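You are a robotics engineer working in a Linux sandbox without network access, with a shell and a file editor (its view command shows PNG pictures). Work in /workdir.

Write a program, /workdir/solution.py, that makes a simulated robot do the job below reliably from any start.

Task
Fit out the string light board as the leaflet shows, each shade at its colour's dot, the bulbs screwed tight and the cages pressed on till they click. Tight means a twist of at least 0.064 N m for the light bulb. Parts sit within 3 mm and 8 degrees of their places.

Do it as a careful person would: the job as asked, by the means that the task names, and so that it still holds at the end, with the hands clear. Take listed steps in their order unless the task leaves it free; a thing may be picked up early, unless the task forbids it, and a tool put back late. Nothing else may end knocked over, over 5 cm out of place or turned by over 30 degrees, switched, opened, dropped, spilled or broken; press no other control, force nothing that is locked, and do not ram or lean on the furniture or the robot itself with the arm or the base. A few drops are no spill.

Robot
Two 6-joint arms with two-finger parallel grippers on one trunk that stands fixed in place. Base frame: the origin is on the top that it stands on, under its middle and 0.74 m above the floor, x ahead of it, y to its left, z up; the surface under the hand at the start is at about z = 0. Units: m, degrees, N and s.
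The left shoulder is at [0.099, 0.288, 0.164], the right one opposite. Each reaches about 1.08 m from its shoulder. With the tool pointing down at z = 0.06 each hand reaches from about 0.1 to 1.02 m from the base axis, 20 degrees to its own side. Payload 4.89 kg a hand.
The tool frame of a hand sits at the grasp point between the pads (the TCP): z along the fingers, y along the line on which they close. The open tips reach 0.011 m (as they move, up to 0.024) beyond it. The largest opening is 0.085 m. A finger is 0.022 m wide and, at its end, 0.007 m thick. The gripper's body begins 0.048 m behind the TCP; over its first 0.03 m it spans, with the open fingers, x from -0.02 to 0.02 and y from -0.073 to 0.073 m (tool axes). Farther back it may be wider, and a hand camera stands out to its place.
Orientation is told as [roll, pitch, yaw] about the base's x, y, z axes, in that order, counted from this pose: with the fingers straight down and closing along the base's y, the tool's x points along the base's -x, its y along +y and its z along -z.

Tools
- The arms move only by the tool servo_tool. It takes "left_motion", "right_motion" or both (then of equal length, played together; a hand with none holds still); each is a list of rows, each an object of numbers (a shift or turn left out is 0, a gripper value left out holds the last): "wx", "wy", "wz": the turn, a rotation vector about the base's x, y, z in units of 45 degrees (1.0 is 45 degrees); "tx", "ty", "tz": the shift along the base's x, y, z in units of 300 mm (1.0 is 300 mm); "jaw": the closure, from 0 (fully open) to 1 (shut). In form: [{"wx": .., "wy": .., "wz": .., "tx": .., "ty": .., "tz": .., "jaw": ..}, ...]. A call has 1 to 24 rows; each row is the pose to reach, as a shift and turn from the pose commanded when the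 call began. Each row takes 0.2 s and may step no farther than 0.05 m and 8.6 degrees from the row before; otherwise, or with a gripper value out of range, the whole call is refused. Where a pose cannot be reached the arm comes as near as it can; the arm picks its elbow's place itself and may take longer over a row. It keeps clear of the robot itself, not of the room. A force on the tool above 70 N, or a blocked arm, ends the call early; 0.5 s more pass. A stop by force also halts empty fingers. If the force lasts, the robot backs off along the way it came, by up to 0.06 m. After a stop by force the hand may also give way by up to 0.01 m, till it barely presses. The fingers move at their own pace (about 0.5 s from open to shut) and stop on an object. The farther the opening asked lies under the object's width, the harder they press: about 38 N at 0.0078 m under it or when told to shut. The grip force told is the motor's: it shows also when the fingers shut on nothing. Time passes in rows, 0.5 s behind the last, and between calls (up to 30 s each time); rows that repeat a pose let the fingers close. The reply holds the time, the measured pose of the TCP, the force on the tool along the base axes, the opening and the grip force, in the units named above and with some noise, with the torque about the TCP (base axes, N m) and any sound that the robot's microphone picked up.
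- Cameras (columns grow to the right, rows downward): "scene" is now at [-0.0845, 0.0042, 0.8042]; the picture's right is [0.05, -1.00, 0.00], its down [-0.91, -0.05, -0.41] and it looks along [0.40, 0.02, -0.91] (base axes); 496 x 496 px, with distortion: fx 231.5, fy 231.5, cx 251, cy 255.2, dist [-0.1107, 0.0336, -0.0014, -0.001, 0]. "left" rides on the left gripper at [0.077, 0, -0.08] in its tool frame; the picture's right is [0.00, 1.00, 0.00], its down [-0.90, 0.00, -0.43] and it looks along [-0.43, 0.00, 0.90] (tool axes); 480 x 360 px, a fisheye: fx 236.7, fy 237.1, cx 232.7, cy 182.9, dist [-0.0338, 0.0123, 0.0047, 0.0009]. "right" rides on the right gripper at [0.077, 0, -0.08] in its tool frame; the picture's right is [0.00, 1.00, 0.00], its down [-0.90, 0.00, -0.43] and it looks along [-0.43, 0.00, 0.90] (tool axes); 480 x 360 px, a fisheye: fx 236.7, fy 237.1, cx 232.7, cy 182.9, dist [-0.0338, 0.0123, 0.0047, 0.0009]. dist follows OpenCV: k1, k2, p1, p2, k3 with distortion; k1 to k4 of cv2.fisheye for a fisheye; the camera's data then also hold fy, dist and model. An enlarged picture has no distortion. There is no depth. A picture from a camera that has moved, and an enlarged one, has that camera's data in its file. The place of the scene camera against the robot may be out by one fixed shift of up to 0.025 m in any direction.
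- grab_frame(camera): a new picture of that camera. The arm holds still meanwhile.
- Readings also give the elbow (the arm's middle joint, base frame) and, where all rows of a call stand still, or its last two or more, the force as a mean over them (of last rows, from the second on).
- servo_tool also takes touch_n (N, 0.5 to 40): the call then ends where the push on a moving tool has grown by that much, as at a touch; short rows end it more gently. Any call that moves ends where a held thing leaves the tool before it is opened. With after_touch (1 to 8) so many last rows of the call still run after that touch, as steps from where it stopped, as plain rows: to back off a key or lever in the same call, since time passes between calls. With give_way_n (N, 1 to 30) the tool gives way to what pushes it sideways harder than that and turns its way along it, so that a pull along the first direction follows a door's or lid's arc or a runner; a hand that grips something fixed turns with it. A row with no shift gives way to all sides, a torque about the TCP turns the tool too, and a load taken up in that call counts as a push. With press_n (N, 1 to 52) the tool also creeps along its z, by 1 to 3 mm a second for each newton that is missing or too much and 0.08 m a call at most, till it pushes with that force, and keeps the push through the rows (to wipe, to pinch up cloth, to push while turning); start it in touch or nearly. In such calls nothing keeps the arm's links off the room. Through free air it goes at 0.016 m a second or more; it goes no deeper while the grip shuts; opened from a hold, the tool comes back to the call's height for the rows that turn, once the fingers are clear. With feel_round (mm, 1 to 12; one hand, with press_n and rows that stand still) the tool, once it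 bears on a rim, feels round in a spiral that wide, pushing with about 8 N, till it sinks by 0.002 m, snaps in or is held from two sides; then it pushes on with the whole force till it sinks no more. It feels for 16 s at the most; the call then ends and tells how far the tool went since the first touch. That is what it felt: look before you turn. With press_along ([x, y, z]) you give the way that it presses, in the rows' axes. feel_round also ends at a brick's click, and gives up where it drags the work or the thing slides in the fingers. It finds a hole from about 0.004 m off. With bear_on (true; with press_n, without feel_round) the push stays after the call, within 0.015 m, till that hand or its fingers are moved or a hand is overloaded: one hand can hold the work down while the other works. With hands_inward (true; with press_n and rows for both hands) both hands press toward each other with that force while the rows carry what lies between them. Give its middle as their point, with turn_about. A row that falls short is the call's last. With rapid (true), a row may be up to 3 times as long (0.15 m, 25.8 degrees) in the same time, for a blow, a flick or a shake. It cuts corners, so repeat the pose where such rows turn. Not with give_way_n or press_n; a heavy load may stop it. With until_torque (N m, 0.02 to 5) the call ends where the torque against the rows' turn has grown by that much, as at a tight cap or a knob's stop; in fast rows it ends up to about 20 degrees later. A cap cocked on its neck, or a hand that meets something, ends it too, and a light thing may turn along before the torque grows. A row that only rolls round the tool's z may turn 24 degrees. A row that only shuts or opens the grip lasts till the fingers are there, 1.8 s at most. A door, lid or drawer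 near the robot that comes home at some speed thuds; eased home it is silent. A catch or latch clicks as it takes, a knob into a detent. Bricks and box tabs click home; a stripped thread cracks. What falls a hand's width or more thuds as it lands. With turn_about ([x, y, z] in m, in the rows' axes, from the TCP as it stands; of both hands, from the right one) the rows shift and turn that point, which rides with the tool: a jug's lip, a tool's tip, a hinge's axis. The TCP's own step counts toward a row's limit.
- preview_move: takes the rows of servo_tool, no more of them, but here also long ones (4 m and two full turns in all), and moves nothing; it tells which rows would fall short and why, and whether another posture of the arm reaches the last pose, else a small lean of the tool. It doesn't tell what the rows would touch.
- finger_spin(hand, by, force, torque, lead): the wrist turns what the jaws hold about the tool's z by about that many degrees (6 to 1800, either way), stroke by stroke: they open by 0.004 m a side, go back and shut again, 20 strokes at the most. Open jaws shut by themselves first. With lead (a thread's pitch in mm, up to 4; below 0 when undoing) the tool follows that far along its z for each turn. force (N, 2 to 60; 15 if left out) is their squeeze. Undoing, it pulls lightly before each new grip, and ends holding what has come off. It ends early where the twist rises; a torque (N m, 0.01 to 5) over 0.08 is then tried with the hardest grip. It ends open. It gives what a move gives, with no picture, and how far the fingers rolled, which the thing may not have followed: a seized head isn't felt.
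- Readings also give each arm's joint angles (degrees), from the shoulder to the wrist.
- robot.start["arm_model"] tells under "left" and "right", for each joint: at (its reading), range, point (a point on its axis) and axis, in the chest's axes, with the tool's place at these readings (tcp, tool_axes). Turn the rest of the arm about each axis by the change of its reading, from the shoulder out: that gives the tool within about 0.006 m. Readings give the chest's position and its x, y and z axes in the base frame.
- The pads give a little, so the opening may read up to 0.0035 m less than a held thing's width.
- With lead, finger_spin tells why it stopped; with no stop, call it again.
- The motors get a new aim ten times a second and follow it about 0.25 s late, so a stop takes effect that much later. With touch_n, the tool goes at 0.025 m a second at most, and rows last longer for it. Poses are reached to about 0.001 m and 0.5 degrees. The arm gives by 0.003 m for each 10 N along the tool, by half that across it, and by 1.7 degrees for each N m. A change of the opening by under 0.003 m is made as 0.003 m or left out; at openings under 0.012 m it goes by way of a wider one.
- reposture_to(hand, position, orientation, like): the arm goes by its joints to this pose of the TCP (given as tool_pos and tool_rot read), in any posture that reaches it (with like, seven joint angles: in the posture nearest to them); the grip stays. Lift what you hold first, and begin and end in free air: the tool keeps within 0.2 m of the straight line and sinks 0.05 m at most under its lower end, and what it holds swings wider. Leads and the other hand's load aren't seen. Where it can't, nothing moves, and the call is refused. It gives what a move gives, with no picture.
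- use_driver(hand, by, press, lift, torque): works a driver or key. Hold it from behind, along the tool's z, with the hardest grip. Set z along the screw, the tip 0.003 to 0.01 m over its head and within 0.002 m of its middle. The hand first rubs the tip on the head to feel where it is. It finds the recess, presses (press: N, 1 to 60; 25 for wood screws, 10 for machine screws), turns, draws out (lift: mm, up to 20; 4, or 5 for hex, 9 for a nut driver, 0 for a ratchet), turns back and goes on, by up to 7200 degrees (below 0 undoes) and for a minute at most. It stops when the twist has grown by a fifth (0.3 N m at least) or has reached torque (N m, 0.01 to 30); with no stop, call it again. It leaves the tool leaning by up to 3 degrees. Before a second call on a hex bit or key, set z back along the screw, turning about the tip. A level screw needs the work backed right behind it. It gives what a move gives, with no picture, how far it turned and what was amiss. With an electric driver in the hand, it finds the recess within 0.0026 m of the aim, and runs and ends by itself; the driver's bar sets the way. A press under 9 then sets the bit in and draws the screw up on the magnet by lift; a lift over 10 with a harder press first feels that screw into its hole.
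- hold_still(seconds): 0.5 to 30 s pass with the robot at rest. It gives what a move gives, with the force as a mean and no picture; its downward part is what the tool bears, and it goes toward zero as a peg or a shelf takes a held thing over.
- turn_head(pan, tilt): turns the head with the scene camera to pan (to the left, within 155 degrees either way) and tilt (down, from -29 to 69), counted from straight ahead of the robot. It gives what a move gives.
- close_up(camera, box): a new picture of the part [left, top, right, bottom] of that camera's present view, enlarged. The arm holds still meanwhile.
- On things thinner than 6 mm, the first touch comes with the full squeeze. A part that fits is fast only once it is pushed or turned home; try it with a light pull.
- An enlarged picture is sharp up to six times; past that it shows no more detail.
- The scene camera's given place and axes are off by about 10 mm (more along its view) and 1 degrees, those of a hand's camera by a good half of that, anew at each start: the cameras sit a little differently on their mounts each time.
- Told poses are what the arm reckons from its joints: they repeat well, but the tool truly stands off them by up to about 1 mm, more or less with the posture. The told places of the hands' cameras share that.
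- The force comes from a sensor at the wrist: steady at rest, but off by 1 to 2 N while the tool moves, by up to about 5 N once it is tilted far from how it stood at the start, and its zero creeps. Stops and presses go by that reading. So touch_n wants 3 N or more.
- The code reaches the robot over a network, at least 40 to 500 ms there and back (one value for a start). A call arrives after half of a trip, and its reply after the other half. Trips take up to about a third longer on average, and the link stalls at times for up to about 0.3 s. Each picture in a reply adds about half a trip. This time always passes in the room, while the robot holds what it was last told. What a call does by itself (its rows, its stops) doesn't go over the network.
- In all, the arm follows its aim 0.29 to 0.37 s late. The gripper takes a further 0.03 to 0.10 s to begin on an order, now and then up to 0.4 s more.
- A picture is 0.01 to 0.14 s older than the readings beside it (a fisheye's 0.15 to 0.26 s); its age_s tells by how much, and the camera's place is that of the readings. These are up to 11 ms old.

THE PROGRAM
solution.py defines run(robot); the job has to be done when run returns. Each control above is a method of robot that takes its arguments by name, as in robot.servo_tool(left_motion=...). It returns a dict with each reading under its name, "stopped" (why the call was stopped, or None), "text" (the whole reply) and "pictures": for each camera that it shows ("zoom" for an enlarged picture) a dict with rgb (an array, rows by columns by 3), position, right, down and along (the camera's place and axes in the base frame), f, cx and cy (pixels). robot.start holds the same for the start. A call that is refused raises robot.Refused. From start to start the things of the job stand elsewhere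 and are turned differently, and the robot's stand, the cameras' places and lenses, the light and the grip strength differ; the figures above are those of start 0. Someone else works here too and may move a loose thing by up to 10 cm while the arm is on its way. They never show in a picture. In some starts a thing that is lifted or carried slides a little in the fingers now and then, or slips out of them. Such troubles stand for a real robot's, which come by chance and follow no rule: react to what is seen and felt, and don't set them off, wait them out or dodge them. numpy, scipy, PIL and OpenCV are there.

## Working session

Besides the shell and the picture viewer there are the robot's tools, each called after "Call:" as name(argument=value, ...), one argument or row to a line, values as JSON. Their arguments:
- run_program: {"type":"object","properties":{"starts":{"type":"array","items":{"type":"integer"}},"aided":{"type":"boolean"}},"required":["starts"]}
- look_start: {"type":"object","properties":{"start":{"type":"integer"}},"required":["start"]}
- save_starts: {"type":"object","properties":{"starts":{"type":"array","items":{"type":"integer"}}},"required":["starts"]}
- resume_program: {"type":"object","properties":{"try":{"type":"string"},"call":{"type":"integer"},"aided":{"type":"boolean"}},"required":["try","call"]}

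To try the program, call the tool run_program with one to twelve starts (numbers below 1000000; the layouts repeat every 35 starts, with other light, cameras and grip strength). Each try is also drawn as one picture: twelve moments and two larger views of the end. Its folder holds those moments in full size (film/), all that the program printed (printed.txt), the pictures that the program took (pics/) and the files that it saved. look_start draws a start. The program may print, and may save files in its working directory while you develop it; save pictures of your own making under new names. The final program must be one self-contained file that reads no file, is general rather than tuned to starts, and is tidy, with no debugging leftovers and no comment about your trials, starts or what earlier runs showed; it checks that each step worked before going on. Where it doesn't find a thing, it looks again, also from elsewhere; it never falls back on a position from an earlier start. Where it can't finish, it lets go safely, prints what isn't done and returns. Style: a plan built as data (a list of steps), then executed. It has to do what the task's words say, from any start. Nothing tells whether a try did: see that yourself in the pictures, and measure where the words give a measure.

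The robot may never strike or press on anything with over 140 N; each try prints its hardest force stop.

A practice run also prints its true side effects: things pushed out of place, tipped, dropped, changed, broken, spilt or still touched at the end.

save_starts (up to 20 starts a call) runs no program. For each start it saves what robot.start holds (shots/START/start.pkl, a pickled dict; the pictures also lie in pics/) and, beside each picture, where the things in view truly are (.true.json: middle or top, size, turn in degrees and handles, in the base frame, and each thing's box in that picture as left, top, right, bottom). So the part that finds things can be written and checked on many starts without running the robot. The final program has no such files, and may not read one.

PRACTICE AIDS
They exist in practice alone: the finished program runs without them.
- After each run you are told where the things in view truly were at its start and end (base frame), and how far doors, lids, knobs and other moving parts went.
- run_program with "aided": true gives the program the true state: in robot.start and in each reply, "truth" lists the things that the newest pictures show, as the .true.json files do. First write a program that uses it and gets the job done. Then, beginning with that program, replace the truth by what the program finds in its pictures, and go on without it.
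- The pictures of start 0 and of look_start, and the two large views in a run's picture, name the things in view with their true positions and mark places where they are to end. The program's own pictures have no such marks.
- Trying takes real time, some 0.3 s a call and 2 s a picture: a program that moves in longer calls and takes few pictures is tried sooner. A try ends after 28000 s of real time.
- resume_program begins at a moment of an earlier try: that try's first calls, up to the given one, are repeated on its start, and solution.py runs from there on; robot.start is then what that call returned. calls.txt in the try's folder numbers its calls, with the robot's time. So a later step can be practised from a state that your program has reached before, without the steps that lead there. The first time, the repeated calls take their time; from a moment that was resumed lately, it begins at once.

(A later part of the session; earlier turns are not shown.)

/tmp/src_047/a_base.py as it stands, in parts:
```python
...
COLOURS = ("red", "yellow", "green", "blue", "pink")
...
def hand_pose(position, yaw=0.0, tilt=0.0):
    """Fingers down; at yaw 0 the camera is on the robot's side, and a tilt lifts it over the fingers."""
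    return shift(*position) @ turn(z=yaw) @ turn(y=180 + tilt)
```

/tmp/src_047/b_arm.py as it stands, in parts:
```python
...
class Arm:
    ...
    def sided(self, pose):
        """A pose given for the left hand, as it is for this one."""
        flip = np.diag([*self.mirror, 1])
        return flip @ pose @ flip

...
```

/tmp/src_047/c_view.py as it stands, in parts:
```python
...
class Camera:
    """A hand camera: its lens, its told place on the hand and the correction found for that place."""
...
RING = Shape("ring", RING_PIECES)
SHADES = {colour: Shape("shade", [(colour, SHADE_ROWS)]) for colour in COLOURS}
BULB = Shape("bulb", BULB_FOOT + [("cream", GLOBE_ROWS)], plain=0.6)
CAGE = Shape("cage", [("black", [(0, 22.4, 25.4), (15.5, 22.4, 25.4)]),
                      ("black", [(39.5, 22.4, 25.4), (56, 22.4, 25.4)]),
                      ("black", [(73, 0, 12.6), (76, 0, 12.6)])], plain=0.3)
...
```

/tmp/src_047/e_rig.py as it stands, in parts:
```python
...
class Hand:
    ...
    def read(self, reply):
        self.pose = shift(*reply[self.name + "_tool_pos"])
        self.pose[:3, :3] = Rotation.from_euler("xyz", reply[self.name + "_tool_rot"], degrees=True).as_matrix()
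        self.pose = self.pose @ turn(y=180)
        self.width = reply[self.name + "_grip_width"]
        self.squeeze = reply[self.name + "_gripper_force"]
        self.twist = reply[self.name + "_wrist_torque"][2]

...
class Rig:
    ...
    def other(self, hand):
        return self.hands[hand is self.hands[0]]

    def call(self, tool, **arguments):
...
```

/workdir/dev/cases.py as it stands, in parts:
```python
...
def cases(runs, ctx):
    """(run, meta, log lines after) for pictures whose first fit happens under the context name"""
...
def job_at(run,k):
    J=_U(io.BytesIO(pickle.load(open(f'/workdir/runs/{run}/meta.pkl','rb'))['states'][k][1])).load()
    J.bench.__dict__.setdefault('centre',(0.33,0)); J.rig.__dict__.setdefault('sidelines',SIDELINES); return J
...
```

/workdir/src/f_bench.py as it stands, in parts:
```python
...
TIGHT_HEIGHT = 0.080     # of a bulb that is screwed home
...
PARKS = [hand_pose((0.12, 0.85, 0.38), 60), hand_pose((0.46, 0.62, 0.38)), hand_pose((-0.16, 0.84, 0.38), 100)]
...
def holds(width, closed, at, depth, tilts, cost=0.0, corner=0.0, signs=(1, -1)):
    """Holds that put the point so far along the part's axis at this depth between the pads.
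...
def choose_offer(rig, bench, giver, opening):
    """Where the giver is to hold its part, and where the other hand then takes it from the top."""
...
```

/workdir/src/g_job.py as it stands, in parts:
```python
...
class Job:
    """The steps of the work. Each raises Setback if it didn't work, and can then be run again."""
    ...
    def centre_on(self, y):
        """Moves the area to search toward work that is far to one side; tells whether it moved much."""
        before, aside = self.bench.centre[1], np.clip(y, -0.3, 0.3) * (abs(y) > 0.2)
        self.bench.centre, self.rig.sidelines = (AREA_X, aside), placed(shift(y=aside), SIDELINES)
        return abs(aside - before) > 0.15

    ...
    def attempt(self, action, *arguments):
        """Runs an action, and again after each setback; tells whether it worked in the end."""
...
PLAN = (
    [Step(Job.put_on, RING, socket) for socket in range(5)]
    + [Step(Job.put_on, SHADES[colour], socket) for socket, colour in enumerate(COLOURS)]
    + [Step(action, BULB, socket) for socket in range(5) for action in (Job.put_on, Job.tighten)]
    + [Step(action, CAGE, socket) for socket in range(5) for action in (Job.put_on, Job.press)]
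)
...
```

```bash
cd /workdir && cat src/e_rig.py; cat dev/harness.py dev/exp_run.py; cat dev/x_side.py
```

```text
# ---------------------------------------------------------------- moving the hands

ROOM_MARGIN = 0.014    # kept from things on the way
LOAD_MARGIN = 0.03     # the same with a part, which may swing in the fingers
BODY_MARGIN = 0.012    # kept from the robot itself
FULL_OPENING = 0.085
# Beside the work there may be other people's things as tall as the leaflet; the grippers pass above them.
SIDELINES = [Solid(shift(0, y), (2, 0.5, 0.29), 0) for y in (1, -1)]


class Hand:
    """A hand's readings, what it was last told, and what it holds."""

    def __init__(self, name, side, start):
        self.name, self.arm = name, Arm(side)
        self.read(start)
        self.aim = self.pose
        self.opening = min(self.width, FULL_OPENING)
        self.camera = Camera(start["pictures"][name], self.pose)
        self.load = None     # the shape of the part in the fingers
        self.grasp = None    # that part's pose in the tool frame

    def read(self, reply):
        self.pose = shift(*reply[self.name + "_tool_pos"])
        self.pose[:3, :3] = Rotation.from_euler("xyz", reply[self.name + "_tool_rot"], degrees=True).as_matrix()
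        self.pose = self.pose @ turn(y=180)
        self.width = reply[self.name + "_grip_width"]
        self.squeeze = reply[self.name + "_gripper_force"]
        self.twist = reply[self.name + "_wrist_torque"][2]

    def holds(self):
        return self.squeeze > 0.8 and self.width > 0.007

    def balls(self):
        """The gripper and its load as balls in the tool frame."""
        load = [] if self.load is None else [moved_balls(self.grasp, self.load.balls)]
        return np.concatenate([gripper_balls(self.opening)] + load)

    def body(self, pose=None):
        """The arm and the gripper as two sets of balls in the base frame."""
        pose = self.aim if pose is None else pose
        return self.arm.posture(pose[None])[2][0], moved_balls(pose, gripper_balls(self.opening))


def servo_row(start, pose):
    values = np.r_[turn_between(start, pose) / 45, (pose[:3, 3] - start[:3, 3]) / 0.3]
    return dict(zip(("wx", "wy", "wz", "tx", "ty", "tz"), map(float, values)))


def thin_out(poses, step, degrees=8.0):
    """As few of the poses as keep each row's shift and turn within the limits."""
    kept, last = [], poses[0]
    for before, pose in zip(poses, poses[1:]):
        if not near(last, pose, step, degrees):
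            kept.append(before)
            last = before
    return kept + [poses[-1]]


def ways_between(arm, start, goal):
    """Ways to try, the lowest first; each leg comes with how fast the room must widen from the way's ends."""
    yield [(arm.leg(start, goal), 0.3)]
    for height in (0.10, 0.125, 0.15, 0.18, 0.22, 0.27, 0.33, 0.40):
        a, b = raised(start, height), raised(goal, height)
        rise, sink = (arm.leg(start, a), 0), (arm.leg(b, goal), 0)
        for swing in (False, True):
            yield [rise, (arm.leg(a, b, swing), 0.3), sink]
        midway = (a[:3, 3] + b[:3, 3]) / 2
        for x, y, swing in ((0.34, midway[1], False), (0.24, midway[1], False), (0.44, 0.3 * arm.side, True)):
            via = hand_pose((x, y, midway[2]))
            yield [rise, (arm.leg(a, via, swing), 0.3), (arm.leg(via, b, swing), 0.3), sink]
    for height in (0.125, 0.18, 0.27):    # at the end of its reach, an arm can rise only on a slant
        a, b = raised(start, height), raised(goal, height)
        yield [(arm.leg(start, b), 0.3), (arm.leg(b, goal), 0)]
        yield [(arm.leg(start, a), 0), (arm.leg(a, goal), 0.3)]


class Rig:
    """The robot: plans clear ways for the hands and sends the rows."""

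    def __init__(self, robot):
        self.robot = robot
        self.hands = (Hand("left", 1, robot.start), Hand("right", -1, robot.start))
        self.sidelines = SIDELINES
        self.heard = ""

    def other(self, hand):
        return self.hands[hand is self.hands[0]]

    def call(self, tool, **arguments):
        try:
            reply = getattr(self.robot, tool)(**arguments)
        except self.robot.Refused as refusal:
            raise Setback(f"{tool} was refused: {refusal}") from refusal
        if "left_tool_pos" in reply:
            for hand in self.hands:
                hand.read(reply)
        self.heard += " " + str(reply.get("heard") or "")
        return reply

    def clearance(self, hand, poses, solids, balls=None, other_pose=None):
        """For each pose the gaps to the solids and to the robot itself; the latter is -1 where it is out of reach.

        The robot shuns its own arms from some way off, and the gaps are lessened by that much.
        """
        joints, able, arm = hand.arm.posture(poses)
        tool = moved_balls(poses, hand.balls() if balls is None else balls)
        moving = np.concatenate([arm[:, 6:], tool], axis=1)
        other_arm, other_tool = self.other(hand).body(other_pose)
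        body = np.minimum.reduce([
            0.002 * (TIGHTEST_ELBOW - joints[:, 2]),
            gap_to(moving, HEAD_POST),
            gap_between(np.concatenate([arm[:, 3:], tool], axis=1), other_arm) - 0.03,
            gap_between(arm[:, 3:], other_tool) - 0.03,
            gap_between(tool, other_tool) + 0.006,
            gap_between(np.concatenate([arm[:, -4:], tool], axis=1), arm[:, :Arm.NEAR_BASE]) - 0.022,
            gap_between(moved_balls(poses, PALM_BALLS[-2:]), arm[:, Arm.NEAR_BASE:-6])])
        return gap_to(moving, solids), np.where(able, body, -1.0)

    def route(self, hand, goal, solids, balls=None, other_pose=None):
        """The legs of the lowest clear way from the hand's aim to the goal, or None."""
        def gaps(poses):
            aside = gap_to(moved_balls(poses, hand.balls()), self.sidelines)
            return np.array([*self.clearance(hand, poses, solids, balls, other_pose), aside])

        def clear(poses, margins, ramp):
            """Close to its ends, a way need have no more room than they have."""
            for some in (poses[k::3] for k in range(min(3, len(poses)))):
                least = [ends[:, k:k + 1] + ramp * np.linalg.norm(some[:, :3, 3] - end[:3, 3], axis=1)
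                         for k, end in enumerate((start, goal))]
                if (gaps(some) < np.minimum(np.minimum(*least), margins)).any():
                    return False
            return True

        start = hand.aim
        ends = gaps(np.stack([start, goal])) - 0.001
        if ends[0, 1] < -0.004 or ends[1, 1] < -0.016:
            return None
        ample = [] if hand.load is None else [(LOAD_MARGIN, BODY_MARGIN, 0)]
        for margins in np.array([*ample, (ROOM_MARGIN, BODY_MARGIN, 0), (0.005, 0, 0)])[..., None]:
            for legs in ways_between(hand.arm, start, goal):
                if all(clear(poses, margins, ramp) for poses, ramp in legs):
                    return [poses for poses, _ in legs if not np.allclose(poses[0], poses[-1], atol=1e-4)]
        return None

    def follow(self, hand, poses, opening=None, **options):
        """Takes the hand through the poses, one row each; tells whether a touch or a twist ended the move."""
        poses = list(poses)
        jaw = {} if opening is None else {"jaw": float(np.clip(1 - opening / FULL_OPENING, 0, 1))}
        hand.opening = hand.opening if opening is None else float(opening)
        while poses:
            count = next((k + 1 for k, pose in enumerate(poses[:23]) if not near(hand.aim, pose, np.inf, 150)), 24)
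            rows = [{**servo_row(hand.aim, pose), **jaw} for pose in poses[:count]]
            stopped = self.call("servo_tool", **{hand.name + "_motion": rows}, **options)["stopped"] or ""
            if not stopped and near(hand.pose, poses[len(rows) - 1], 0.012, 6):
                hand.aim, poses = poses[len(rows) - 1], poses[count:]
                continue
            hand.aim = hand.pose
            if "asked" in stopped:
                return True
            if "left the tool" not in stopped or (hand.load is not None and not hand.holds()):
                raise Setback(stopped or f"the {hand.name} arm fell short")
            poses = poses[int(re.search(r"row (\d+)", stopped)[1]) - 1:]    # the squeeze only eased; nothing was lost
        return False

    def feel_round(self, hand):
        """Presses lightly downward and feels round for a way in."""
        self.call("servo_tool", **{hand.name + "_motion": [{}] * 3}, press_n=6, press_along=[0, 0, -1], feel_round=4)
        hand.aim = hand.pose

    def slide(self, hand, goal, step=0.015, degrees=8, rest=0, **options):
        """A straight move, with so many rows of rest at its end."""
        count = int(max(np.linalg.norm(goal[:3, 3] - hand.aim[:3, 3]) / step,
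                        np.linalg.norm(turn_between(hand.aim, goal)) / degrees)) + 1
        poses = [blend(hand.aim, goal, (k + 1) / count) for k in range(count)]
        touched = self.follow(hand, poses + [goal] * rest, **options)
        if rest:
            hand.aim = hand.pose
        return touched

    def home_in(self, hand, goal):
        """Works off the play of the joints, till the hand's readings are at the goal."""
        for _ in range(3):
            self.slide(hand, goal, rest=1)
            if near(hand.pose, goal, 0.0006, 1):
                return

    def travel(self, hand, goal, solids, opening=None):
        """Brings the hand to the goal by a clear way and lets it come to rest."""
        if near(hand.aim, goal, 0.002, 1) and opening in (None, hand.opening):
            return
        balls = None if opening is None else gripper_balls(max(opening, hand.opening))
        legs = self.route(hand, goal, solids, balls)
        if legs is None:
            raise Setback(f"no clear way for the {hand.name} hand")
        step = 0.048 if hand.load is None else 0.035
        self.follow(hand, [pose for leg in legs for pose in thin_out(leg, step) + [leg[-1]]] + [goal], opening)
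        hand.aim = hand.pose

    def roll(self, hand, degrees, pace=23, lead=0.0, **options):
        """Turns the hand clockwise about its own axis, going ahead by the lead with each full turn."""
        angles = np.linspace(0, degrees, int(abs(degrees) / pace) + 2)[1:]
        return self.follow(hand, [hand.aim @ turn(z=a) @ shift(z=lead * a / 360) for a in angles], **options)

    def grip(self, hand, opening):
        self.follow(hand, [hand.aim] * 3, opening)

    def mean_twist(self, hand):
        """The torque about the upright at the wrist, as the mean of a few readings."""
        readings = [hand.twist]
        for _ in range(3):
            self.call("hold_still", seconds=0.5)
            readings.append(hand.twist)
        return np.mean(readings)

    def blockers(self, hand):
        """The robot's own parts that may stand in the way of this hand's camera."""
        fingers = np.concatenate([finger_balls(hand.width), PALM_BALLS[:3]])
        return np.concatenate([hand.body(hand.pose)[0][:-6], moved_balls(hand.pose, fingers), *self.other(hand).body()])

    def picture(self, hand, points=None):
        """The hand camera's whole view, or a close-up of the part of it that shows the points."""
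        if points is None:
            picture = self.call("grab_frame", camera=hand.name)["pictures"][hand.name]
        else:
            box = hand.camera.box_around(hand.pose, points)
            picture = self.call("close_up", camera=hand.name, box=box)["pictures"]["zoom"]
        return View(picture, hand.camera, hand.pose, self.blockers(hand))




# ================= development harness (not part of the program) =================
import pickle as _pk, io as _io, base64 as _b64, time as _tm, os as _os, traceback as _tb
RESUME = None
_LOG = open("log.txt", "w")
_S = dict(n=0, t=0.0, truth=[], pics=0, meta=[], depth=0, job=None, last=None)
_NAMES = {RING: "ring", LOOK_IN_FINGERS[RING]: "heldring", LOOK_IN_FINGERS[BULB]: "heldbulb", BULB: "bulb", CAGE: "cage", **{v: k for k, v in SHADES.items()}}
_os.makedirs("ov", exist_ok=True)
def _f(a, k=1000, d=1): return "(" + ",".join(f"{x*k:.{d}f}" for x in np.ravel(a)) + ")"
def log(*a): print(f"{_S['n']:4d} {_S['t']:6.1f} " + "  " * _S["depth"], *a, file=_LOG, flush=True)
MAX_SETBACKS, MAX_T = 14, 3600
class _Abort(Exception): pass
class _Spy:
    def __init__(s, robot): s.r, s.start, s.Refused = robot, robot.start, robot.Refused
    def __getattr__(s, name):
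        f = getattr(s.r, name)
        def g(**kw):
            try: rep = f(**kw)
            except s.Refused as e:
                log("REFUSED", name, e); raise
            _S["n"] += 1; _S["t"] = rep.get("t", _S["t"])
            if rep.get("pictures"):
                _S["pics"] += 1; _S["truth"] = rep.get("truth") or []
            for h in ("left", "right"):
                rows = kw.get(h + "_motion")
                if rows and name == "servo_tool":
                    o = {k: v for k, v in kw.items() if "motion" not in k}
                    log(f". {h[0].upper()} {len(rows or [])}r", _f(rep[h + "_tool_pos"]), _f(rep[h + "_tool_rot"], 1, 0), f"w{rep[h+'_grip_width']*1e3:.1f} g{rep[h+'_gripper_force']:.1f}",
                        "F" + _f(rep[h + "_wrist_force"], 1), f"Tz{rep[h+'_wrist_torque'][2]:.3f}", o or "", (rep["stopped"] or "")[:70], rep.get("heard") or "")
            if kw.get("feel_round"): log("FEEL", rep["text"][-330:].replace("\n", " | "))
            if name == "hold_still": log(". still", *[f"{h[0]}:Tz{rep[h+'_wrist_torque'][2]:.3f} Fz{rep[h+'_wrist_force'][2]:.1f}" for h in ("left", "right")], rep.get("heard") or "")
            return rep
        return g
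def _truth_near(kind, p):
    key = {"ring": "ring", "shade": "shade", "bulb": "bulb", "cage": "cage", "board": "board"}[kind]
    c = [t for t in _S["truth"] if key in t["name"] and "centre" in t]
    if not c: return ""
    t = min(c, key=lambda t: np.linalg.norm(np.array(t["centre"]) - p))
    return f"err{_f(p - np.array(t['centre']))} tilt{t.get('tilt', 0)} yaw{t.get('yaw', 0)}"
def _overlay(view, pts, tag):
    im = view.picture["rgb"].copy()
    for P, col in pts:
        P = P[view.sees(P)]
        if len(P):
            u, v = project(view.picture, carry(inverse(view.pose), P))
            for a, b in zip(u, v): cv2.circle(im, (int(a * 16), int(b * 16)), 13, col, -1, cv2.LINE_AA, 4)
    cv2.putText(im, f"{_S['n']} {tag}", (4, 18), 0, 0.55, (255, 255, 255), 2); cv2.putText(im, f"{_S['n']} {tag}", (4, 18), 0, 0.55, (0, 0, 0), 1)
    cv2.imwrite(f"ov/{_S['n']:04d}_{tag.split()[0]}.jpg", im[..., ::-1], [1, 85])
def _outl(view, shape, pose): return carry(pose, shape.outline(carry(inverse(pose), view.origin))[0])
def _wrap(cls, name, show=lambda *a, **k: "", after=None):
    if not hasattr(cls, name): return
    f = getattr(cls, name)
    def g(self, *a, **k):
        log(name, show(self, *a, **k)); _S["depth"] += 1; t0 = _tm.process_time()
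        try: r = f(self, *a, **k)
        except Setback as e:
            if not getattr(e, "seen", 0):
                log("SETBACK", e); e.seen = 1; _S["setbacks"] = _S.get("setbacks", 0) + 1
                if _S["setbacks"] > MAX_SETBACKS or _S["t"] > MAX_T: raise _Abort()
            raise
        finally: _S["depth"] -= 1
        if after: after(self, r, *a, **k)
        return r
    g.__name__ = name; setattr(cls, name, g)
_pic = Rig.picture
def _picture(self, hand, points=None):
    v = _pic(self, hand, points); _S["last"] = v
    _S["meta"].append(dict(n=_S["n"], k=_S["pics"], hand=hand.name, tool=v.tool, blockers=v.blockers.astype(np.float32), correction=hand.camera.correction, width=hand.width,
                           truth=_S["truth"], picture={k: x for k, x in v.picture.items() if k != "rgb"}))
    return v
Rig.picture = _picture
_bf = best_fit
def best_fit(views, shape, guesses, *a, **k):
    r = _bf(views, shape, guesses, *a, **k)
    log(f"fit {shape.kind} sup{r[1]:.2f} at{_f(r[0][:3,3])} tilt{angle_between(r[0][:3,2], UP):.1f} moved{_f(r[0][:3,3]-guesses[0][:3,3])}", _truth_near(shape.kind, r[0][:3, 3]))
    _S["meta"][-1].setdefault("fits", []).append((_NAMES[shape], guesses[0], r))
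    _overlay(views[0], [(_outl(views[0], shape, r[0]), (0, 255, 255))], f"{shape.kind} {r[1]:.2f}")
    return r
_fb = fit_board
def fit_board(views, pose, *a, **k):
    r = _fb(views, pose, *a, **k)
    if _S["job"] and len(_S["job"].calibrated) == 2:
        log(f"fit board sup{r[1]:.2f} moved{_f(r[0][:2,3]-pose[:2,3])} {turn_between(pose, r[0])[2]:.2f}deg")
        _S["meta"][-1]["board"] = (pose, r)
    return r
_cal = calibrate
def calibrate(views, boards):
    r = _cal(views, boards); c = views[0].camera.correction
    log(f"cal n{len(views)} agreed{r[1]:.2f} board{_f(r[0][:2,3])} corr{_f(c[:3,3])}{_f(turn_between(np.eye(4), c), 1, 2)}"); return r
_cp = choose_pick
def choose_pick(*a, **k):
    t0 = _tm.process_time(); p = _cp(*a, **k)
    log(f"pick {p.hand.name} part{_f(p.part.pose[:3,3], d=0)} tilt{angle_between(p.tool[:3,2], -UP):.0f} gap{p.gap*1e3:.1f} open{p.opening*1e3:.0f} cost{p.hold.cost} cpu{_tm.process_time()-t0:.1f}"); return p
def _after_survey(self, r, *a, **k):
    b = self.bench
    log("missing", [b.missing(x) for x in STOCK], "clutter", len(b.clutter))
    for p in b.loose: log("  loose", _NAMES[p.shape], _f(p.pose[:3, 3], d=0), f"tilt{angle_between(p.pose[:3,2], UP):.0f}")
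def _after_load(self, r, hand, *a, **k): log("grasp", _f(hand.grasp[:3, 3]), _f(hand.grasp[:3, 2], 1, 3), hand.name, "corr", _f(hand.camera.correction[:3, 3]))
_st = lambda self, step, *a, **k: f"{_NAMES[step.shape]} {step.socket}"
_wrap(Job, "survey", after=_after_survey); _wrap(Job, "sight_load", after=_after_load)
for _n in ("calibrate", "fetch", "hand_over", "put_down", "recover", "close_on", "let_go", "stand_clear", "sight_part", "start_thread", "review", "settle", "lower", "line_up", "stroke", "inspect"): _wrap(Job, _n)
_wrap(Job, "seat_ring", lambda self, step, high: f"high {high:.0f}")
_wrap(Rig, "home_in", lambda self, hand, goal: _f(goal[:3, 3]))
_wrap(Job, "sits", _st, lambda self, r, *a, **k: log("->", r)); _wrap(Job, "perched", _st, lambda self, r, *a, **k: log("->", r is not None))
for _n in {s.action.__name__ for s in PLAN}: _wrap(Job, _n, _st)
PLAN = [s._replace(action=getattr(Job, s.action.__name__)) for s in PLAN]
class _P(_pk.Pickler):
    def persistent_id(s, o):
        if isinstance(o, Shape): return ("shape", _NAMES[o])
        if isinstance(o, _Spy): return ("robot",)
        if isinstance(o, type) and o in (Job, Rig, Hand, Arm, Camera, Bench, Part, Solid, Step, Pick, Hold): return ("cls", o.__name__)
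        if callable(o) and getattr(Job, getattr(o, "__name__", ""), None) is o: return ("act", o.__name__)
        if isinstance(o, np.ndarray) and o.dtype == np.uint8 and o.ndim == 3: return ("img", o.shape)
class _U(_pk.Unpickler):
    def persistent_load(s, i):
        return ({v: k for k, v in _NAMES.items()}[i[1]] if i[0] == "shape" else _S["spy"] if i[0] == "robot" else globals()[i[1]] if i[0] == "cls"
                else getattr(Job, i[1]) if i[0] == "act" else np.zeros(i[1], np.uint8))
_att = Job.attempt
_STATES = {}
def _attempt(self, action, *a):
    _S["job"] = self
    if a and a[0] in PLAN:
        k = PLAN.index(a[0])
        if RESUME and k < RESUME[0] or k >= STOP_AT or a[0].socket not in ONLY: return True
        if k not in _STATES:
            b = _io.BytesIO(); _P(b).dump(self); _STATES[k] = (_S["n"], b.getvalue())
        log(f"=== step {k}")
    elif RESUME and action.__name__ in ("rise", "survey"): return True
    return _att(self, action, *a)
Job.attempt = _attempt
STOP_AT, ONLY = 99, range(5)
_run = run
def run(robot):
    spy = _S["spy"] = _Spy(robot); t0 = _tm.process_time()
    if RESUME:
        _S["n"] = RESUME[1]; job = _U(_io.BytesIO(_b64.b64decode(RESUME[2]))).load()
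        job.begun = {(s.shape, s.socket) if isinstance(s, Step) else s for s in job.begun}
        job.bench.__dict__.setdefault("centre", (0.33, 0)); job.rig.__dict__.setdefault("sidelines", SIDELINES); job.__dict__.setdefault("pick", None); job.bench.__dict__.setdefault("mishaps", [])
        def init(self, robot): self.__dict__.update(job.__dict__)
        Job.__init__ = init
    try: _run(spy)
    except _Abort: print("ABORTED")
    except Exception:
        log(_tb.format_exc()); raise
    finally:
        _pk.dump(dict(meta=_S["meta"], states=_STATES), open("meta.pkl", "wb"))
        print(f"calls {_S['n']} t {_S['t']:.0f} pics {_S['pics']} cpu {_tm.process_time()-t0:.0f}")
def run(robot):
    spy = _S["spy"] = _Spy(robot)
    spy.grab_frame(camera="left"); B = [t for t in _S["truth"] if "board" in t["name"]]
    job = min((_U(_io.BytesIO(_b64.b64decode(s))).load() for s in EXP_STATES), key=lambda j: np.linalg.norm(j.bench.board[:2, 3] - (0, 0.014) - B[0]["centre"][:2]) if B else 0)
    _S["job"] = job; job.rig.call("hold_still", seconds=0.5)
    for h in job.rig.hands: h.aim, h.opening = h.pose, min(h.width, 0.085)
    for h in job.rig.hands:
        if not hasattr(h.camera, "greys"): h.camera.greys = []; job.rig.picture(h)
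    job.hand = min(job.rig.hands, key=lambda h: h.pose[2, 3])
    try: experiment(job, job.rig, job.bench, job.hand)
    except Exception: log(_tb.format_exc()); raise
    finally: _pk.dump(dict(meta=_S["meta"], states={}), open("meta.pkl", "wb"))
def experiment(job, rig, bench, hand):
    l, r = rig.hands
    for yaw in (0, 90, 180):
        try:
            job.move(r, hand_pose((0.36, -0.1, 0.2), yaw), 0.085)
            job.move(l, shift(0.36, 0.2, 0.3) @ turn(x=-62) @ hand_pose((0, 0, 0), -90), 0.085)
        except Setback as e: print(e); continue
        v = rig.picture(l, carry(r.pose, np.array([(0, 0, -0.09)]) + 0.12 * np.r_[np.eye(3), -np.eye(3)]))
        _S["meta"][-1]["other"] = r.pose
```

```bash
cd /workdir && ls runs/048_start48 runs/047_start48 runs/047_start134; sed -n '870,900p' runs/047_start48/calls.txt | cut -c1-200; cat runs/047_start48/printed.txt | tail -22; python3 - <<'P'
import pickle
print(sorted(pickle.load(open('/workdir/runs/048_start48/meta.pkl','rb'))['states']))
print(sorted(pickle.load(open('/workdir/runs/045_start64/meta.pkl','rb'))['states']))
P
```

```text
runs/047_start134:
calls.txt
film
film.png
pics
printed.txt
solution.py

runs/047_start48:
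calls.txt
film
film.png
pics
printed.txt
solution.py

runs/048_start48:
calls.txt
film
film.png
log.txt
meta.pkl
ov
pics
printed.txt
solution.py
870 1622.4 s servo_tool
871 1624.2 s servo_tool
872 1630.7 s servo_tool
873 1635.2 s servo_tool
874 1639.5 s servo_tool
875 1646.0 s servo_tool
876 1649.5 s servo_tool
877 1649.6 s close_up
878 1650.7 s servo_tool
879 1651.5 s servo_tool
880 1654.9 s servo_tool
881 1656.3 s servo_tool
882 1658.2 s servo_tool
883 1660.0 s servo_tool
884 1663.6 s servo_tool
885 1663.7 s close_up
886 1665.2 s servo_tool
887 1666.0 s servo_tool
888 1669.3 s servo_tool
889 1670.7 s servo_tool
890 1672.2 s servo_tool
891 1678.7 s servo_tool
892 1681.7 s servo_tool
put_on: the left arm can't make way
put_on: the left arm can't make way
put_on: the part is not in the fingers as it was taken
put_on: the cage caught on the way down
put_on: the fingers didn't find the cage
put_on: the fingers didn't find the cage
put_on: the fingers didn't find the cage
put_on: the cage is not where it was seen
put_on: the fingers didn't find the cage
put_on: the fingers didn't find the cage
put_on: the fingers didn't find the cage
put_on: the fingers didn't find the cage
put_on: the fingers didn't find the cage
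Not done: put_on the cage at the pink dot
Not done: press the cage at the pink dot
[0, 1, 2, 3, 4, 5, 6, 7, 8, 9]
[0, 1, 2, 3, 4, 5, 6, 7, 8, 9, 10, 11, 12, 13, 14, 15, 16, 17, 18, 19, 20, 21, 22, 23, 24, 25, 26, 27, 28, 29]
```

```bash
cd /workdir && sed -n '970,1000p' runs/047_start134/calls.txt | cut -c1-200; tail -22 runs/047_start134/printed.txt
```

```text
970 2079.1 s servo_tool
971 2079.3 s close_up
972 2080.7 s servo_tool
973 2081.9 s servo_tool
974 2083.1 s servo_tool
975 2086.7 s servo_tool
976 2088.3 s servo_tool
977 2089.5 s servo_tool
978 2091.0 s servo_tool
979 2091.2 s close_up
980 2091.6 s close_up
981 2093.2 s servo_tool
982 2094.4 s servo_tool
983 2096.6 s servo_tool
984 2097.7 s servo_tool
985 2098.7 s servo_tool
986 2101.8 s servo_tool
put_on: the fingers didn't find the ring
put_on: the ring is not where it was seen
put_on: the ring had to be moved to where it can be taken well
put_on: the bulb had to be moved to where it can be taken well
put_on: the bulb had to be moved to where it can be taken well
put_on: stopped in row 20 (left hand): the held thing left the tool; the commanded pose is now the measured one
put_on: the fingers met something on the way in
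put_on: the fingers met something on the way in
put_on: the fingers met something on the way in
put_on: the fingers met something on the way in
put_on: the fingers met something on the way in
put_on: the fingers met something on the way in
put_on: the cage had to be moved to where it can be taken well
put_on: the cage had to be moved to where it can be taken well
Not done: put_on the cage at the green dot
Not done: press the cage at the green dot
```

```bash
cd /workdir && cat > dev/x_cage.py <<'P'
def experiment(job, rig, bench, hand):
    socket = SOCKET
    bench.fitted = {}
    for k in range(5):
        bench.fitted[(RING, k)] = 0.049
        bench.fitted[(SHADES[COLOURS[k]], k)] = 0.0617
        bench.fitted[(BULB, k)] = TIGHT_HEIGHT
        if k != socket: bench.fitted[(CAGE, k)] = 0.096
    bench.loose, bench.stale, bench.mishaps, bench.not_there = [], True, [], []
    job.pick = None
    job.begun = set()
    for h in rig.hands: h.load = None
    if RECAL:
        job.calibrated = set(); bench.clutter = []; bench.leaflet = None
        for h in rig.hands: h.camera = Camera(rig.call("grab_frame", camera=h.name)["pictures"][h.name], h.pose)
        job.centre_on(0)
        job.attempt(Job.survey)
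    for step in PLAN[20 + 2 * socket: 22 + 2 * socket]:
        print(job.attempt(step.action, step))
    job.attempt(Job.stand_clear)
P
(echo "SOCKET, RECAL = 4, False"; cat dev/x_cage.py) > /tmp/x1.py && ./exp.sh /tmp/x1.py 048_start48:9 && echo ok; cat src/c_view.py | sed -n 1,110p
```

```text
ok
# ---------------------------------------------------------------- cameras and colours

HUES = {"orange": (17, 7, 0.22), "red": (1, 8, 0.22), "yellow": (47, 7, 0.25), "green": (130, 40, 0.13),
        "blue": (219, 20, 0.2), "pink": (334, 16, 0.12), "wood": (33, 8, 0.22)}    # hue, spread, least saturation


def ramp(value, low, high):
    return np.clip((value - low) / (high - low), 0, 1)


def likeness(colour, rgb):
    """How much each pixel, given as a multiple of the table's grey, looks like the colour: 0 to 1."""
    hsv = cv2.cvtColor(rgb.reshape(-1, 1, 3).astype(np.float32), cv2.COLOR_RGB2HSV).reshape(rgb.shape)
    hue, saturation, value = hsv[..., 0], hsv[..., 1], hsv[..., 2]
    if colour in HUES:
        middle, spread, least = HUES[colour]
        off = (hue - middle + 180) % 360 - 180
        return np.exp(-(off / spread) ** 4 / 2) * ramp(saturation, 0.6 * least, 1.4 * least) * ramp(value, 0.12, 0.22)
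    warmth = (np.minimum(rgb[..., 0], rgb[..., 1]) - rgb[..., 2]) / np.maximum(value, 0.05)
    if colour == "black":
        return ramp(value, 0.62, 0.36) * ramp(saturation * value, 0.16, 0.08)
    if colour in ("cream", "shaded cream"):
        bright = ramp(value + 3 * warmth, 0.85, 1.2) if colour == "cream" else ramp(value, 0.25, 0.4)
        return ramp(warmth, 0.025, 0.06) * ramp(saturation, 0.36, 0.26) * bright
    if colour == "white":
        return ramp(warmth, 0.06, 0.03) * ramp(saturation, 0.2, 0.1) * ramp(value, 1.05, 1.3)
    if colour == "metal":
        return ramp(saturation, 0.3, 0.2)
    return np.maximum.reduce([ramp(saturation, 0.12, 0.24), ramp(value, 0.58, 0.42), ramp(value, 1.1, 1.26)])


def told_pose(picture):
    return frame(picture["position"], picture["along"], np.asarray(picture["right"], float))


def project(picture, local):
    """Pixel positions of points given in the camera's frame."""
    radius = np.maximum(np.hypot(local[..., 0], local[..., 1]), 1e-9)
    if picture.get("model") == "fisheye":
        angle = np.arctan2(radius, local[..., 2])
        scale = angle * np.polyval([*picture["dist"][::-1], 1], angle ** 2) / radius
    else:
        scale = 1 / np.maximum(local[..., 2], 1e-4)
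    return (picture["cx"] + picture["f"] * scale * local[..., 0],
            picture["cy"] + picture.get("fy", picture["f"]) * scale * local[..., 1])


class Camera:
    """A hand camera: its lens, its told place on the hand and the correction found for that place."""

    def __init__(self, picture, tool):
        self.lens = picture
        self.mount = inverse(tool) @ told_pose(picture)
        self.correction = np.eye(4)
        self.greys = []    # the table's colour in each whole view so far

    def box_around(self, tool, points):
        """The square part of the picture that shows the points."""
        pixels = np.array(project(self.lens, carry(inverse(tool @ self.mount @ self.correction), points)))
        rows, columns = self.lens["rgb"].shape[:2]
        half = min(np.ptp(pixels, axis=1).max() + 16, rows) / 2
        u, v = np.clip((pixels.min(axis=1) + pixels.max(axis=1)) / 2, half, (columns - half, rows - half))
        return [int(u - half), int(v - half), int(u + half), int(v + half)]


class View:
    """One picture, with its colours scaled by the table's grey and with the robot's body (balls) as a mask."""

    def __init__(self, picture, camera, tool, blockers):
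        self.picture, self.camera, self.tool, self.blockers = picture, camera, tool, blockers
        self.told = told_pose(picture)
        self.rgb = cv2.GaussianBlur(picture["rgb"].astype(np.float32), (0, 0), 0.7)
        table = grid((0.26, 0), (0.28, 0.8), 0.012, 0)
        grey = self.colours(table)[self.sees(table)]
        grey = grey[(grey.min(axis=1) > 0.78 * grey.max(axis=1)) & (grey.min(axis=1) > 60)]
        grey = np.median(grey, axis=0) if len(grey) > 10 else np.median(camera.greys or [(150, 150, 150)], axis=0)
        if picture.get("model") == "fisheye":
            camera.greys.append(grey)
        usual = np.median(camera.greys, axis=0)
        self.rgb /= usual * np.clip(grey.mean() / usual.mean(), 0.8, 1.2)

    @property
    def pose(self):
        return self.told @ self.camera.correction

    @property
    def origin(self):
        return self.pose[:3, 3]

    def pixel_size(self, points):
        return np.linalg.norm(points - self.origin, axis=-1) / self.picture["f"]

    def colours(self, points):
        """The picture's colours at a two-dimensional array of points."""
        u, v = project(self.picture, carry(inverse(self.pose), points))
        return cv2.remap(self.rgb, u.astype(np.float32), v.astype(np.float32), cv2.INTER_LINEAR)

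    def sees(self, points):
        """Which points lie in the picture and aren't hidden by the robot."""
        local = carry(inverse(self.pose), points)
        u, v = project(self.picture, local)
        rows, columns = self.rgb.shape[:2]
        depth = np.linalg.norm(local, axis=-1)
        seen = (u > 3) & (u < columns - 4) & (v > 3) & (v < rows - 4) & (local[..., 2] > 0.56 * depth)
        rays = (local[seen] / depth[seen][:, None]).astype(np.float32)
        centres = carry(inverse(self.pose), self.blockers[:, :3])
        spans, radii = np.linalg.norm(centres, axis=1), self.blockers[:, 3] + 0.0012
        ahead = (spans > radii + 0.012) & (centres[:, 2] > 0)
        along = rays @ centres[ahead].T.astype(np.float32)
        grazing = np.sqrt(spans[ahead] ** 2 - radii[ahead] ** 2)
```

Call:
resume_program(
  try="047_start48",
  call=892,
  aided=true,
)

```text
start 48: the program ran to its end; ended at 1861 s after 86 calls; force stops 0; side effects: none; picture: runs/049_start48/film.png
truly, at the start (base frame, m): light board middle [0.332, -0.132, 0.031], turned -88.0 degrees; sealing ring middle [0.207, -0.011, 0.004], turned -10.0 degrees; red shade middle [0.205, -0.422, 0.009], turned 155.0 degrees; sealing ring middle [0.092, 0.005, 0.004], turned 61.0 degrees; yellow shade middle [0.226, 0.146, 0.009], turned -83.0 degrees; sealing ring middle [0.224, -0.073, 0.004], turned -97.0 degrees; green shade middle [0.2, 0.241, 0.009], turned -82.0 degrees; sealing ring middle [0.229, -0.164, 0.004], turned 145.0 degrees; blue shade middle [0.219, -0.29, 0.009], turned -108.0 degrees; sealing ring middle [0.103, -0.157, 0.004], turned -37.0 degrees; pink shade middle [0.193, 0.372, 0.009], turned -68.0 degrees; light bulb middle [0.433, 0.008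, 0.044], turned -93.0 degrees; bulb cage middle [0.29, 0.229, 0.025], turned -179.0 degrees; light bulb middle [0.43, -0.05, 0.044], turned -93.0 degrees; bulb cage middle [0.394, 0.265, 0.025], turned -2.0 degrees; light bulb middle [0.428, -0.108, 0.044], turned -93.0 degrees
truly, at the end (base frame, m): light board middle [0.329, -0.134, 0.031], turned -88.0 degrees; red shade middle [0.323, 0.036, 0.062], turned 157.0 degrees; yellow shade middle [0.326, -0.042, 0.062], turned -98.0 degrees; green shade middle [0.328, -0.12, 0.062], turned -82.0 degrees; blue shade middle [0.33, -0.198, 0.062], turned 173.0 degrees; pink shade middle [0.334, -0.276, 0.062], turned 16.0 degrees; light bulb middle [0.326, -0.042, 0.08], turned -153.0 degrees; bulb cage middle [0.326, -0.042, 0.095], turned -1.0 degrees; light bulb middle [0.329, -0.12, 0.08], turned -152.0 degrees; bulb cage middle [0.328, -0.12, 0.095], turned 3.0 degrees; light bulb middle [0.331, -0.198, 0.08], turned -158.0 degrees; bulb cage middle [0.323, 0.036, 0.095], turned -133.0 degrees; light bulb middle [0.334, -0.276, 0.08], turned -93.0 degrees; bulb cage middle [0.33, -0.198, 0.095], turned -45.0 degrees; light bulb middle [0.323, 0.036, 0.08], turned -153.0 degrees; bulb cage middle [0.334, -0.276, 0.095], turned -151.0 degrees
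put_on: no way to pass the part to the other hand
put_on: no way to pass the part to the other hand
True
True
```

```bash
cd /workdir; grep -v "^ *[0-9]* *[0-9.]* *\. " runs/049_start48/log.txt | cut -c1-170 | head -90
```

```text
   2 1682.9  === step 28
   2 1682.9  put_on cage 4
   2 1682.9    fetch 
   2 1682.9      survey 
  27 1714.2      missing [0, 0, 0, 0, 0, 0, 0, 0] clutter 15
  27 1714.2        loose cage (147,-264,38) tilt0
  27 1714.2      pick left part(147,-264,38) tilt0 gap32.0 open69 cost0.0 cpu0.8
  30 1736.6      sight_part 
  31 1736.6        fit cage sup0.27 at(165.0,-267.0,24.4) tilt85.4 moved(18.0,-3.0,-13.6) err(-163.0,-147.0,-70.6) tilt0 yaw3.0
  31 1736.6        fit cage sup0.25 at(176.0,-270.7,25.7) tilt96.4 moved(1.0,-0.7,0.3) err(-152.0,-150.7,-69.3) tilt0 yaw3.0
  31 1736.6        fit cage sup0.77 at(156.2,-267.8,36.2) tilt179.5 moved(9.2,-3.8,-1.8) err(-171.8,-147.8,-58.8) tilt0 yaw3.0
  31 1736.6        fit cage sup0.63 at(156.0,-267.9,57.5) tilt0.2 moved(1.0,2.1,-0.5) err(-172.0,-147.9,-37.5) tilt0 yaw3.0
  31 1736.6      pick left part(156,-268,36) tilt0 gap32.4 open69 cost0.6 cpu0.2
  32 1738.8      sight_part 
  33 1738.8        fit cage sup0.77 at(157.0,-267.4,36.1) tilt179.6 moved(0.8,0.5,-0.1) err(-171.0,-147.4,-58.9) tilt0 yaw3.0
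  33 1738.8        fit cage sup0.36 at(157.7,-267.5,37.0) tilt8.5 moved(-4.5,0.4,-1.0) err(-170.3,-147.5,-58.0) tilt0 yaw3.0
  33 1738.8      pick left part(157,-267,36) tilt0 gap33.3 open69 cost0.6 cpu0.1
  34 1740.0      close_on 
  38 1747.1    line_up 
  38 1747.1      hand_over 
  38 1747.1        SETBACK no way to pass the part to the other hand
  38 1747.1  recover 
  39 1750.6  put_on cage 4
  39 1750.6    line_up 
  39 1750.6      hand_over 
  39 1750.6        SETBACK no way to pass the part to the other hand
  39 1750.6  recover 
  40 1754.1    stand_clear 
  40 1754.1      put_down 
  42 1761.3        let_go 
  46 1774.3  put_on cage 4
  46 1774.3    inspect 
  49 1782.9      fit board sup0.92 moved(0.5,0.4) -0.02deg
  49 1782.9    sits cage 4
  49 1782.9      fit cage sup0.04 at(333.3,-275.9,97.3) tilt0.1 moved(-0.2,-0.4,1.8) err(5.3,-155.9,2.3) tilt0 yaw3.0
  49 1782.9    -> False
  49 1782.9    perched cage 4
  49 1782.9      fit cage sup0.04 at(333.6,-275.4,96.8) tilt31.1 moved(0.1,0.1,0.8) err(5.6,-155.4,1.8) tilt0 yaw3.0
  49 1782.9    -> False
  49 1782.9    fetch 
  49 1782.9      pick right part(210,-210,31) tilt15 gap33.6 open69 cost0.3 cpu0.5
  50 1785.9      sight_part 
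  51 1785.9        fit cage sup0.64 at(180.1,-214.7,24.9) tilt91.0 moved(-29.9,-4.6,-6.6) err(-147.9,-94.7,-70.1) tilt0 yaw3.0
  51 1785.9        fit cage sup0.31 at(178.7,-215.0,23.6) tilt87.6 moved(0.7,-1.0,-1.8) err(-149.3,-95.0,-71.4) tilt0 yaw3.0
  51 1785.9      pick right part(180,-215,25) tilt18 gap61.1 open69 cost0.3 cpu0.2
  52 1787.8      sight_part 
  53 1787.8        fit cage sup0.69 at(180.7,-214.7,24.7) tilt90.4 moved(0.3,-0.0,-0.7) err(-147.3,-94.7,-70.3) tilt0 yaw3.0
  53 1787.8        fit cage sup0.35 at(163.1,-215.2,25.4) tilt85.8 moved(-5.3,-0.6,-0.0) err(-164.9,-95.2,-69.6) tilt0 yaw3.0
  53 1787.8      pick right part(180,-215,25) tilt18 gap61.0 open69 cost0.3 cpu0.2
  54 1789.2      close_on 
  58 1796.1    line_up 
  58 1796.1      hand_over 
  60 1800.6        sight_load 
  60 1800.6          fit cage sup0.59 at(228.1,1.1,140.6) tilt46.5 moved(-1.5,0.6,0.4) err(-97.9,43.1,45.6) tilt0 yaw-1.0
  60 1800.6        grasp (-27.7,0.0,-0.7) (-0.966,-0.000,-0.260) right corr (2.6,3.1,2.0)
  62 1809.6        close_on 
  65 1815.3        let_go 
  72 1836.3      fit board sup0.94 moved(0.7,-0.0) -0.06deg
  72 1836.3      sight_load 
  72 1836.3        fit cage sup0.67 at(333.6,-276.0,162.7) tilt0.1 moved(0.5,-0.4,-0.7) err(5.6,-156.0,67.7) tilt0 yaw3.0
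  72 1836.3      grasp (-0.3,-0.0,23.6) (0.003,0.000,-1.000) left corr (-4.9,-3.5,-7.9)
  72 1836.3      fit board sup0.94 moved(-0.0,0.4) -0.00deg
  72 1836.3      home_in (333.8,-275.2,179.6)
  73 1837.5    lower 
  74 1840.9    let_go 
  76 1843.4    inspect 
  78 1844.7      fit board sup0.98 moved(-0.0,0.2) 0.04deg
  78 1844.7    sits cage 4
  78 1844.7      fit cage sup0.60 at(334.3,-275.2,95.4) tilt0.2 moved(0.3,-0.2,-0.1) err(6.3,-155.2,0.4) tilt0 yaw3.0
  78 1844.7    -> True
  78 1844.7  === step 29
  78 1844.7  press cage 4
  78 1844.7    put_on cage 4
  78 1844.7      inspect 
  79 1844.7        fit board sup0.98 moved(0.0,-0.0) -0.00deg
  79 1844.7      sits cage 4
  79 1844.7        fit cage sup0.60 at(334.3,-275.3,95.5) tilt0.2 moved(0.2,-0.3,-0.0) err(6.3,-155.3,0.5) tilt0 yaw3.0
  79 1844.7      -> True
  84 1851.6  stand_clear 
```

```bash
cd /workdir && cat dev/cases.py | head -60; cat /tmp/t2.py | head -50
```

```text
import re
def cases(runs, ctx):
    """(run, meta, log lines after) for pictures whose first fit happens under the context name"""
    out=[]
    for run in runs:
        L=open(f'/workdir/runs/{run}/log.txt').read().split('\n'); M={m['n']:m for m in load_meta(run)}
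        stack={}; seen=set()
        for l in L:
            if len(l)<14: continue
            mm=re.match(r' *(\d+) +[\d.]+ ( *)(.*)',l)
            if not mm: continue
            n,d,t=int(mm[1]),len(mm[2])//2,mm[3]
            if t.startswith('fit ') and not t.startswith('fit board'):
                path=[stack.get(k,'') for k in range(d)]
                if path and path[-1].split()[0]==ctx and n not in seen and n in M:
                    seen.add(n); M[n]['run']=run; M[n]['path']=path; out.append(M[n])
            elif re.match(r'[a-z_]+ ',t+' ') : stack[d]=t
    return out
R22=[f'022_start{s}' for s in range(12)]
R25=[f'025_start{s}' for s in (12,13,14,15,16,17,18,19,35,37,41,44)]
import io
class _U(pickle.Unpickler):
    def persistent_load(s,i):
        return (BYNAME[i[1]] if i[0]=='shape' else None if i[0]=='robot' else globals()[i[1]] if i[0]=='cls' else getattr(Job,i[1]) if i[0]=='act' else np.zeros(i[1],np.uint8))
def job_at(run,k):
    J=_U(io.BytesIO(pickle.load(open(f'/workdir/runs/{run}/meta.pkl','rb'))['states'][k][1])).load()
    J.bench.__dict__.setdefault('centre',(0.33,0)); J.rig.__dict__.setdefault('sidelines',SIDELINES); return J
import json
def bare_view(run,n,ref,name,width=0.069):
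    """A view from a run without harness; the camera data come from a Job of the same start."""
    f=glob.glob(f'/workdir/runs/{run}/pics/{n:03d}_*.png')[0]; c=json.load(open(f[:-4]+'.json')); c['rgb']=cv2.imread(f)[...,::-1].copy()
    h=ref.rig.hands[name=='right']; o=ref.rig.other(h); o.aim=o.arm.sided(PARKS[0])
    h.pose=h.aim=told_pose(c)@inverse(h.camera.mount); h.width=h.opening=width
    return View(c,h.camera,h.pose,ref.rig.blockers(h))
exec(open('/workdir/dev/lib.py').read()); exec(open('/workdir/dev/cases.py').read())
import time,sys
runs=[os.path.basename(d) for d in sorted(glob.glob(sys.argv[2] if len(sys.argv)>2 else 'runs/03[47]_*'))][int(sys.argv[1])::2]
for run in runs:
    out=[]; T=0
    for k in [*range(10),*range(10,30,2)]:
        try: J=job_at(run,k)
        except KeyError: continue
        b=J.bench; st=PLAN[k]; t=time.process_time()
        if not b.loose_parts(st.shape): continue
        try:
            p=choose_pick(J.rig,b,b.loose_parts(st.shape),J.rig.hands,J.placers(st))
            o=J.rig.other(p.hand); ok=J.rig.route(o,p.park,b.solids()) is not None
            if p.hold.cost>0.5 or p.gap<0.003 or not ok: out.append(f'{k}:{st.shape.kind} c{p.hold.cost} g{p.gap*1e3:.0f} {"" if ok else "NOPARK"}')
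            h=p.hand; h.load,h.grasp,h.opening,h.aim=st.shape,centred(inverse(p.tool)@p.part.pose),p.hold.closed,p.tool@shift(z=-0.045); o.aim=p.park; b.loose.remove(p.part)
            if p.hold.cost<MAKESHIFT and not fit_to_place(h): choose_offer(J.rig,b,h,HOLDS[st.shape.kind][0].width+0.018)
        except Setback as e: out.append(f'{k}:{e}')
        T=max(T,time.process_time()-t)
    print(run,f'{T:.1f}',out,flush=True)
```

```bash
cd /workdir && cat > /tmp/v1.py <<'P'
exec(open('/workdir/dev/lib.py').read()); exec(open('/workdir/dev/cases.py').read())
import time
for run in ('037_start22','037_start25','041_start31'):
  try: J=job_at(run,28)
  except Exception as e: print(run,e); continue
  b=J.bench; b.loose=[]
  for h in J.rig.hands:
    o=J.rig.other(h); o.aim=o.arm.sided(PARKS[0]); o.load=None
    out=[]
    for tilt in (120,-120,135,-135,150,-150,165,-165,180):
        hold=holds(0.051,0.045,-0.028,0.008,[abs(tilt)],signs=[np.sign(tilt)])[0]
        h.load,h.grasp,h.opening=CAGE,hold.grasp,0.045; h.aim=hand_pose((0.2,0.2*h.arm.side,0.15))
        try: choose_offer(J.rig,b,h,0.069); out.append(f'{tilt}:ok')
        except Setback: out.append(f'{tilt}:no')
    print(run,h.name,*out,flush=True)
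P
ls runs | grep -E "^(037|041)" | tr '\n' ' '; time python3 /tmp/v1.py
```

```text
037_start142 037_start147 037_start148 037_start153 037_start156 037_start157 037_start158 037_start20 037_start21 037_start22 037_start23 037_start24 041_start192 041_start25 041_start26 041_start27 041_start28 041_start29 041_start31 041_start32 041_start33 041_start34 041_start57 037_start22 28
037_start25 [Errno 2] No such file or directory: '/workdir/runs/037_start25/meta.pkl'
041_start31 left 120:ok -120:ok 135:no -135:no 150:no -150:no 165:no -165:no 180:no
041_start31 right 120:ok -120:ok 135:no -135:no 150:no -150:no 165:no -165:no 180:no
real	0m19.590s
user	0m19.201s
sys	0m0.288s
```

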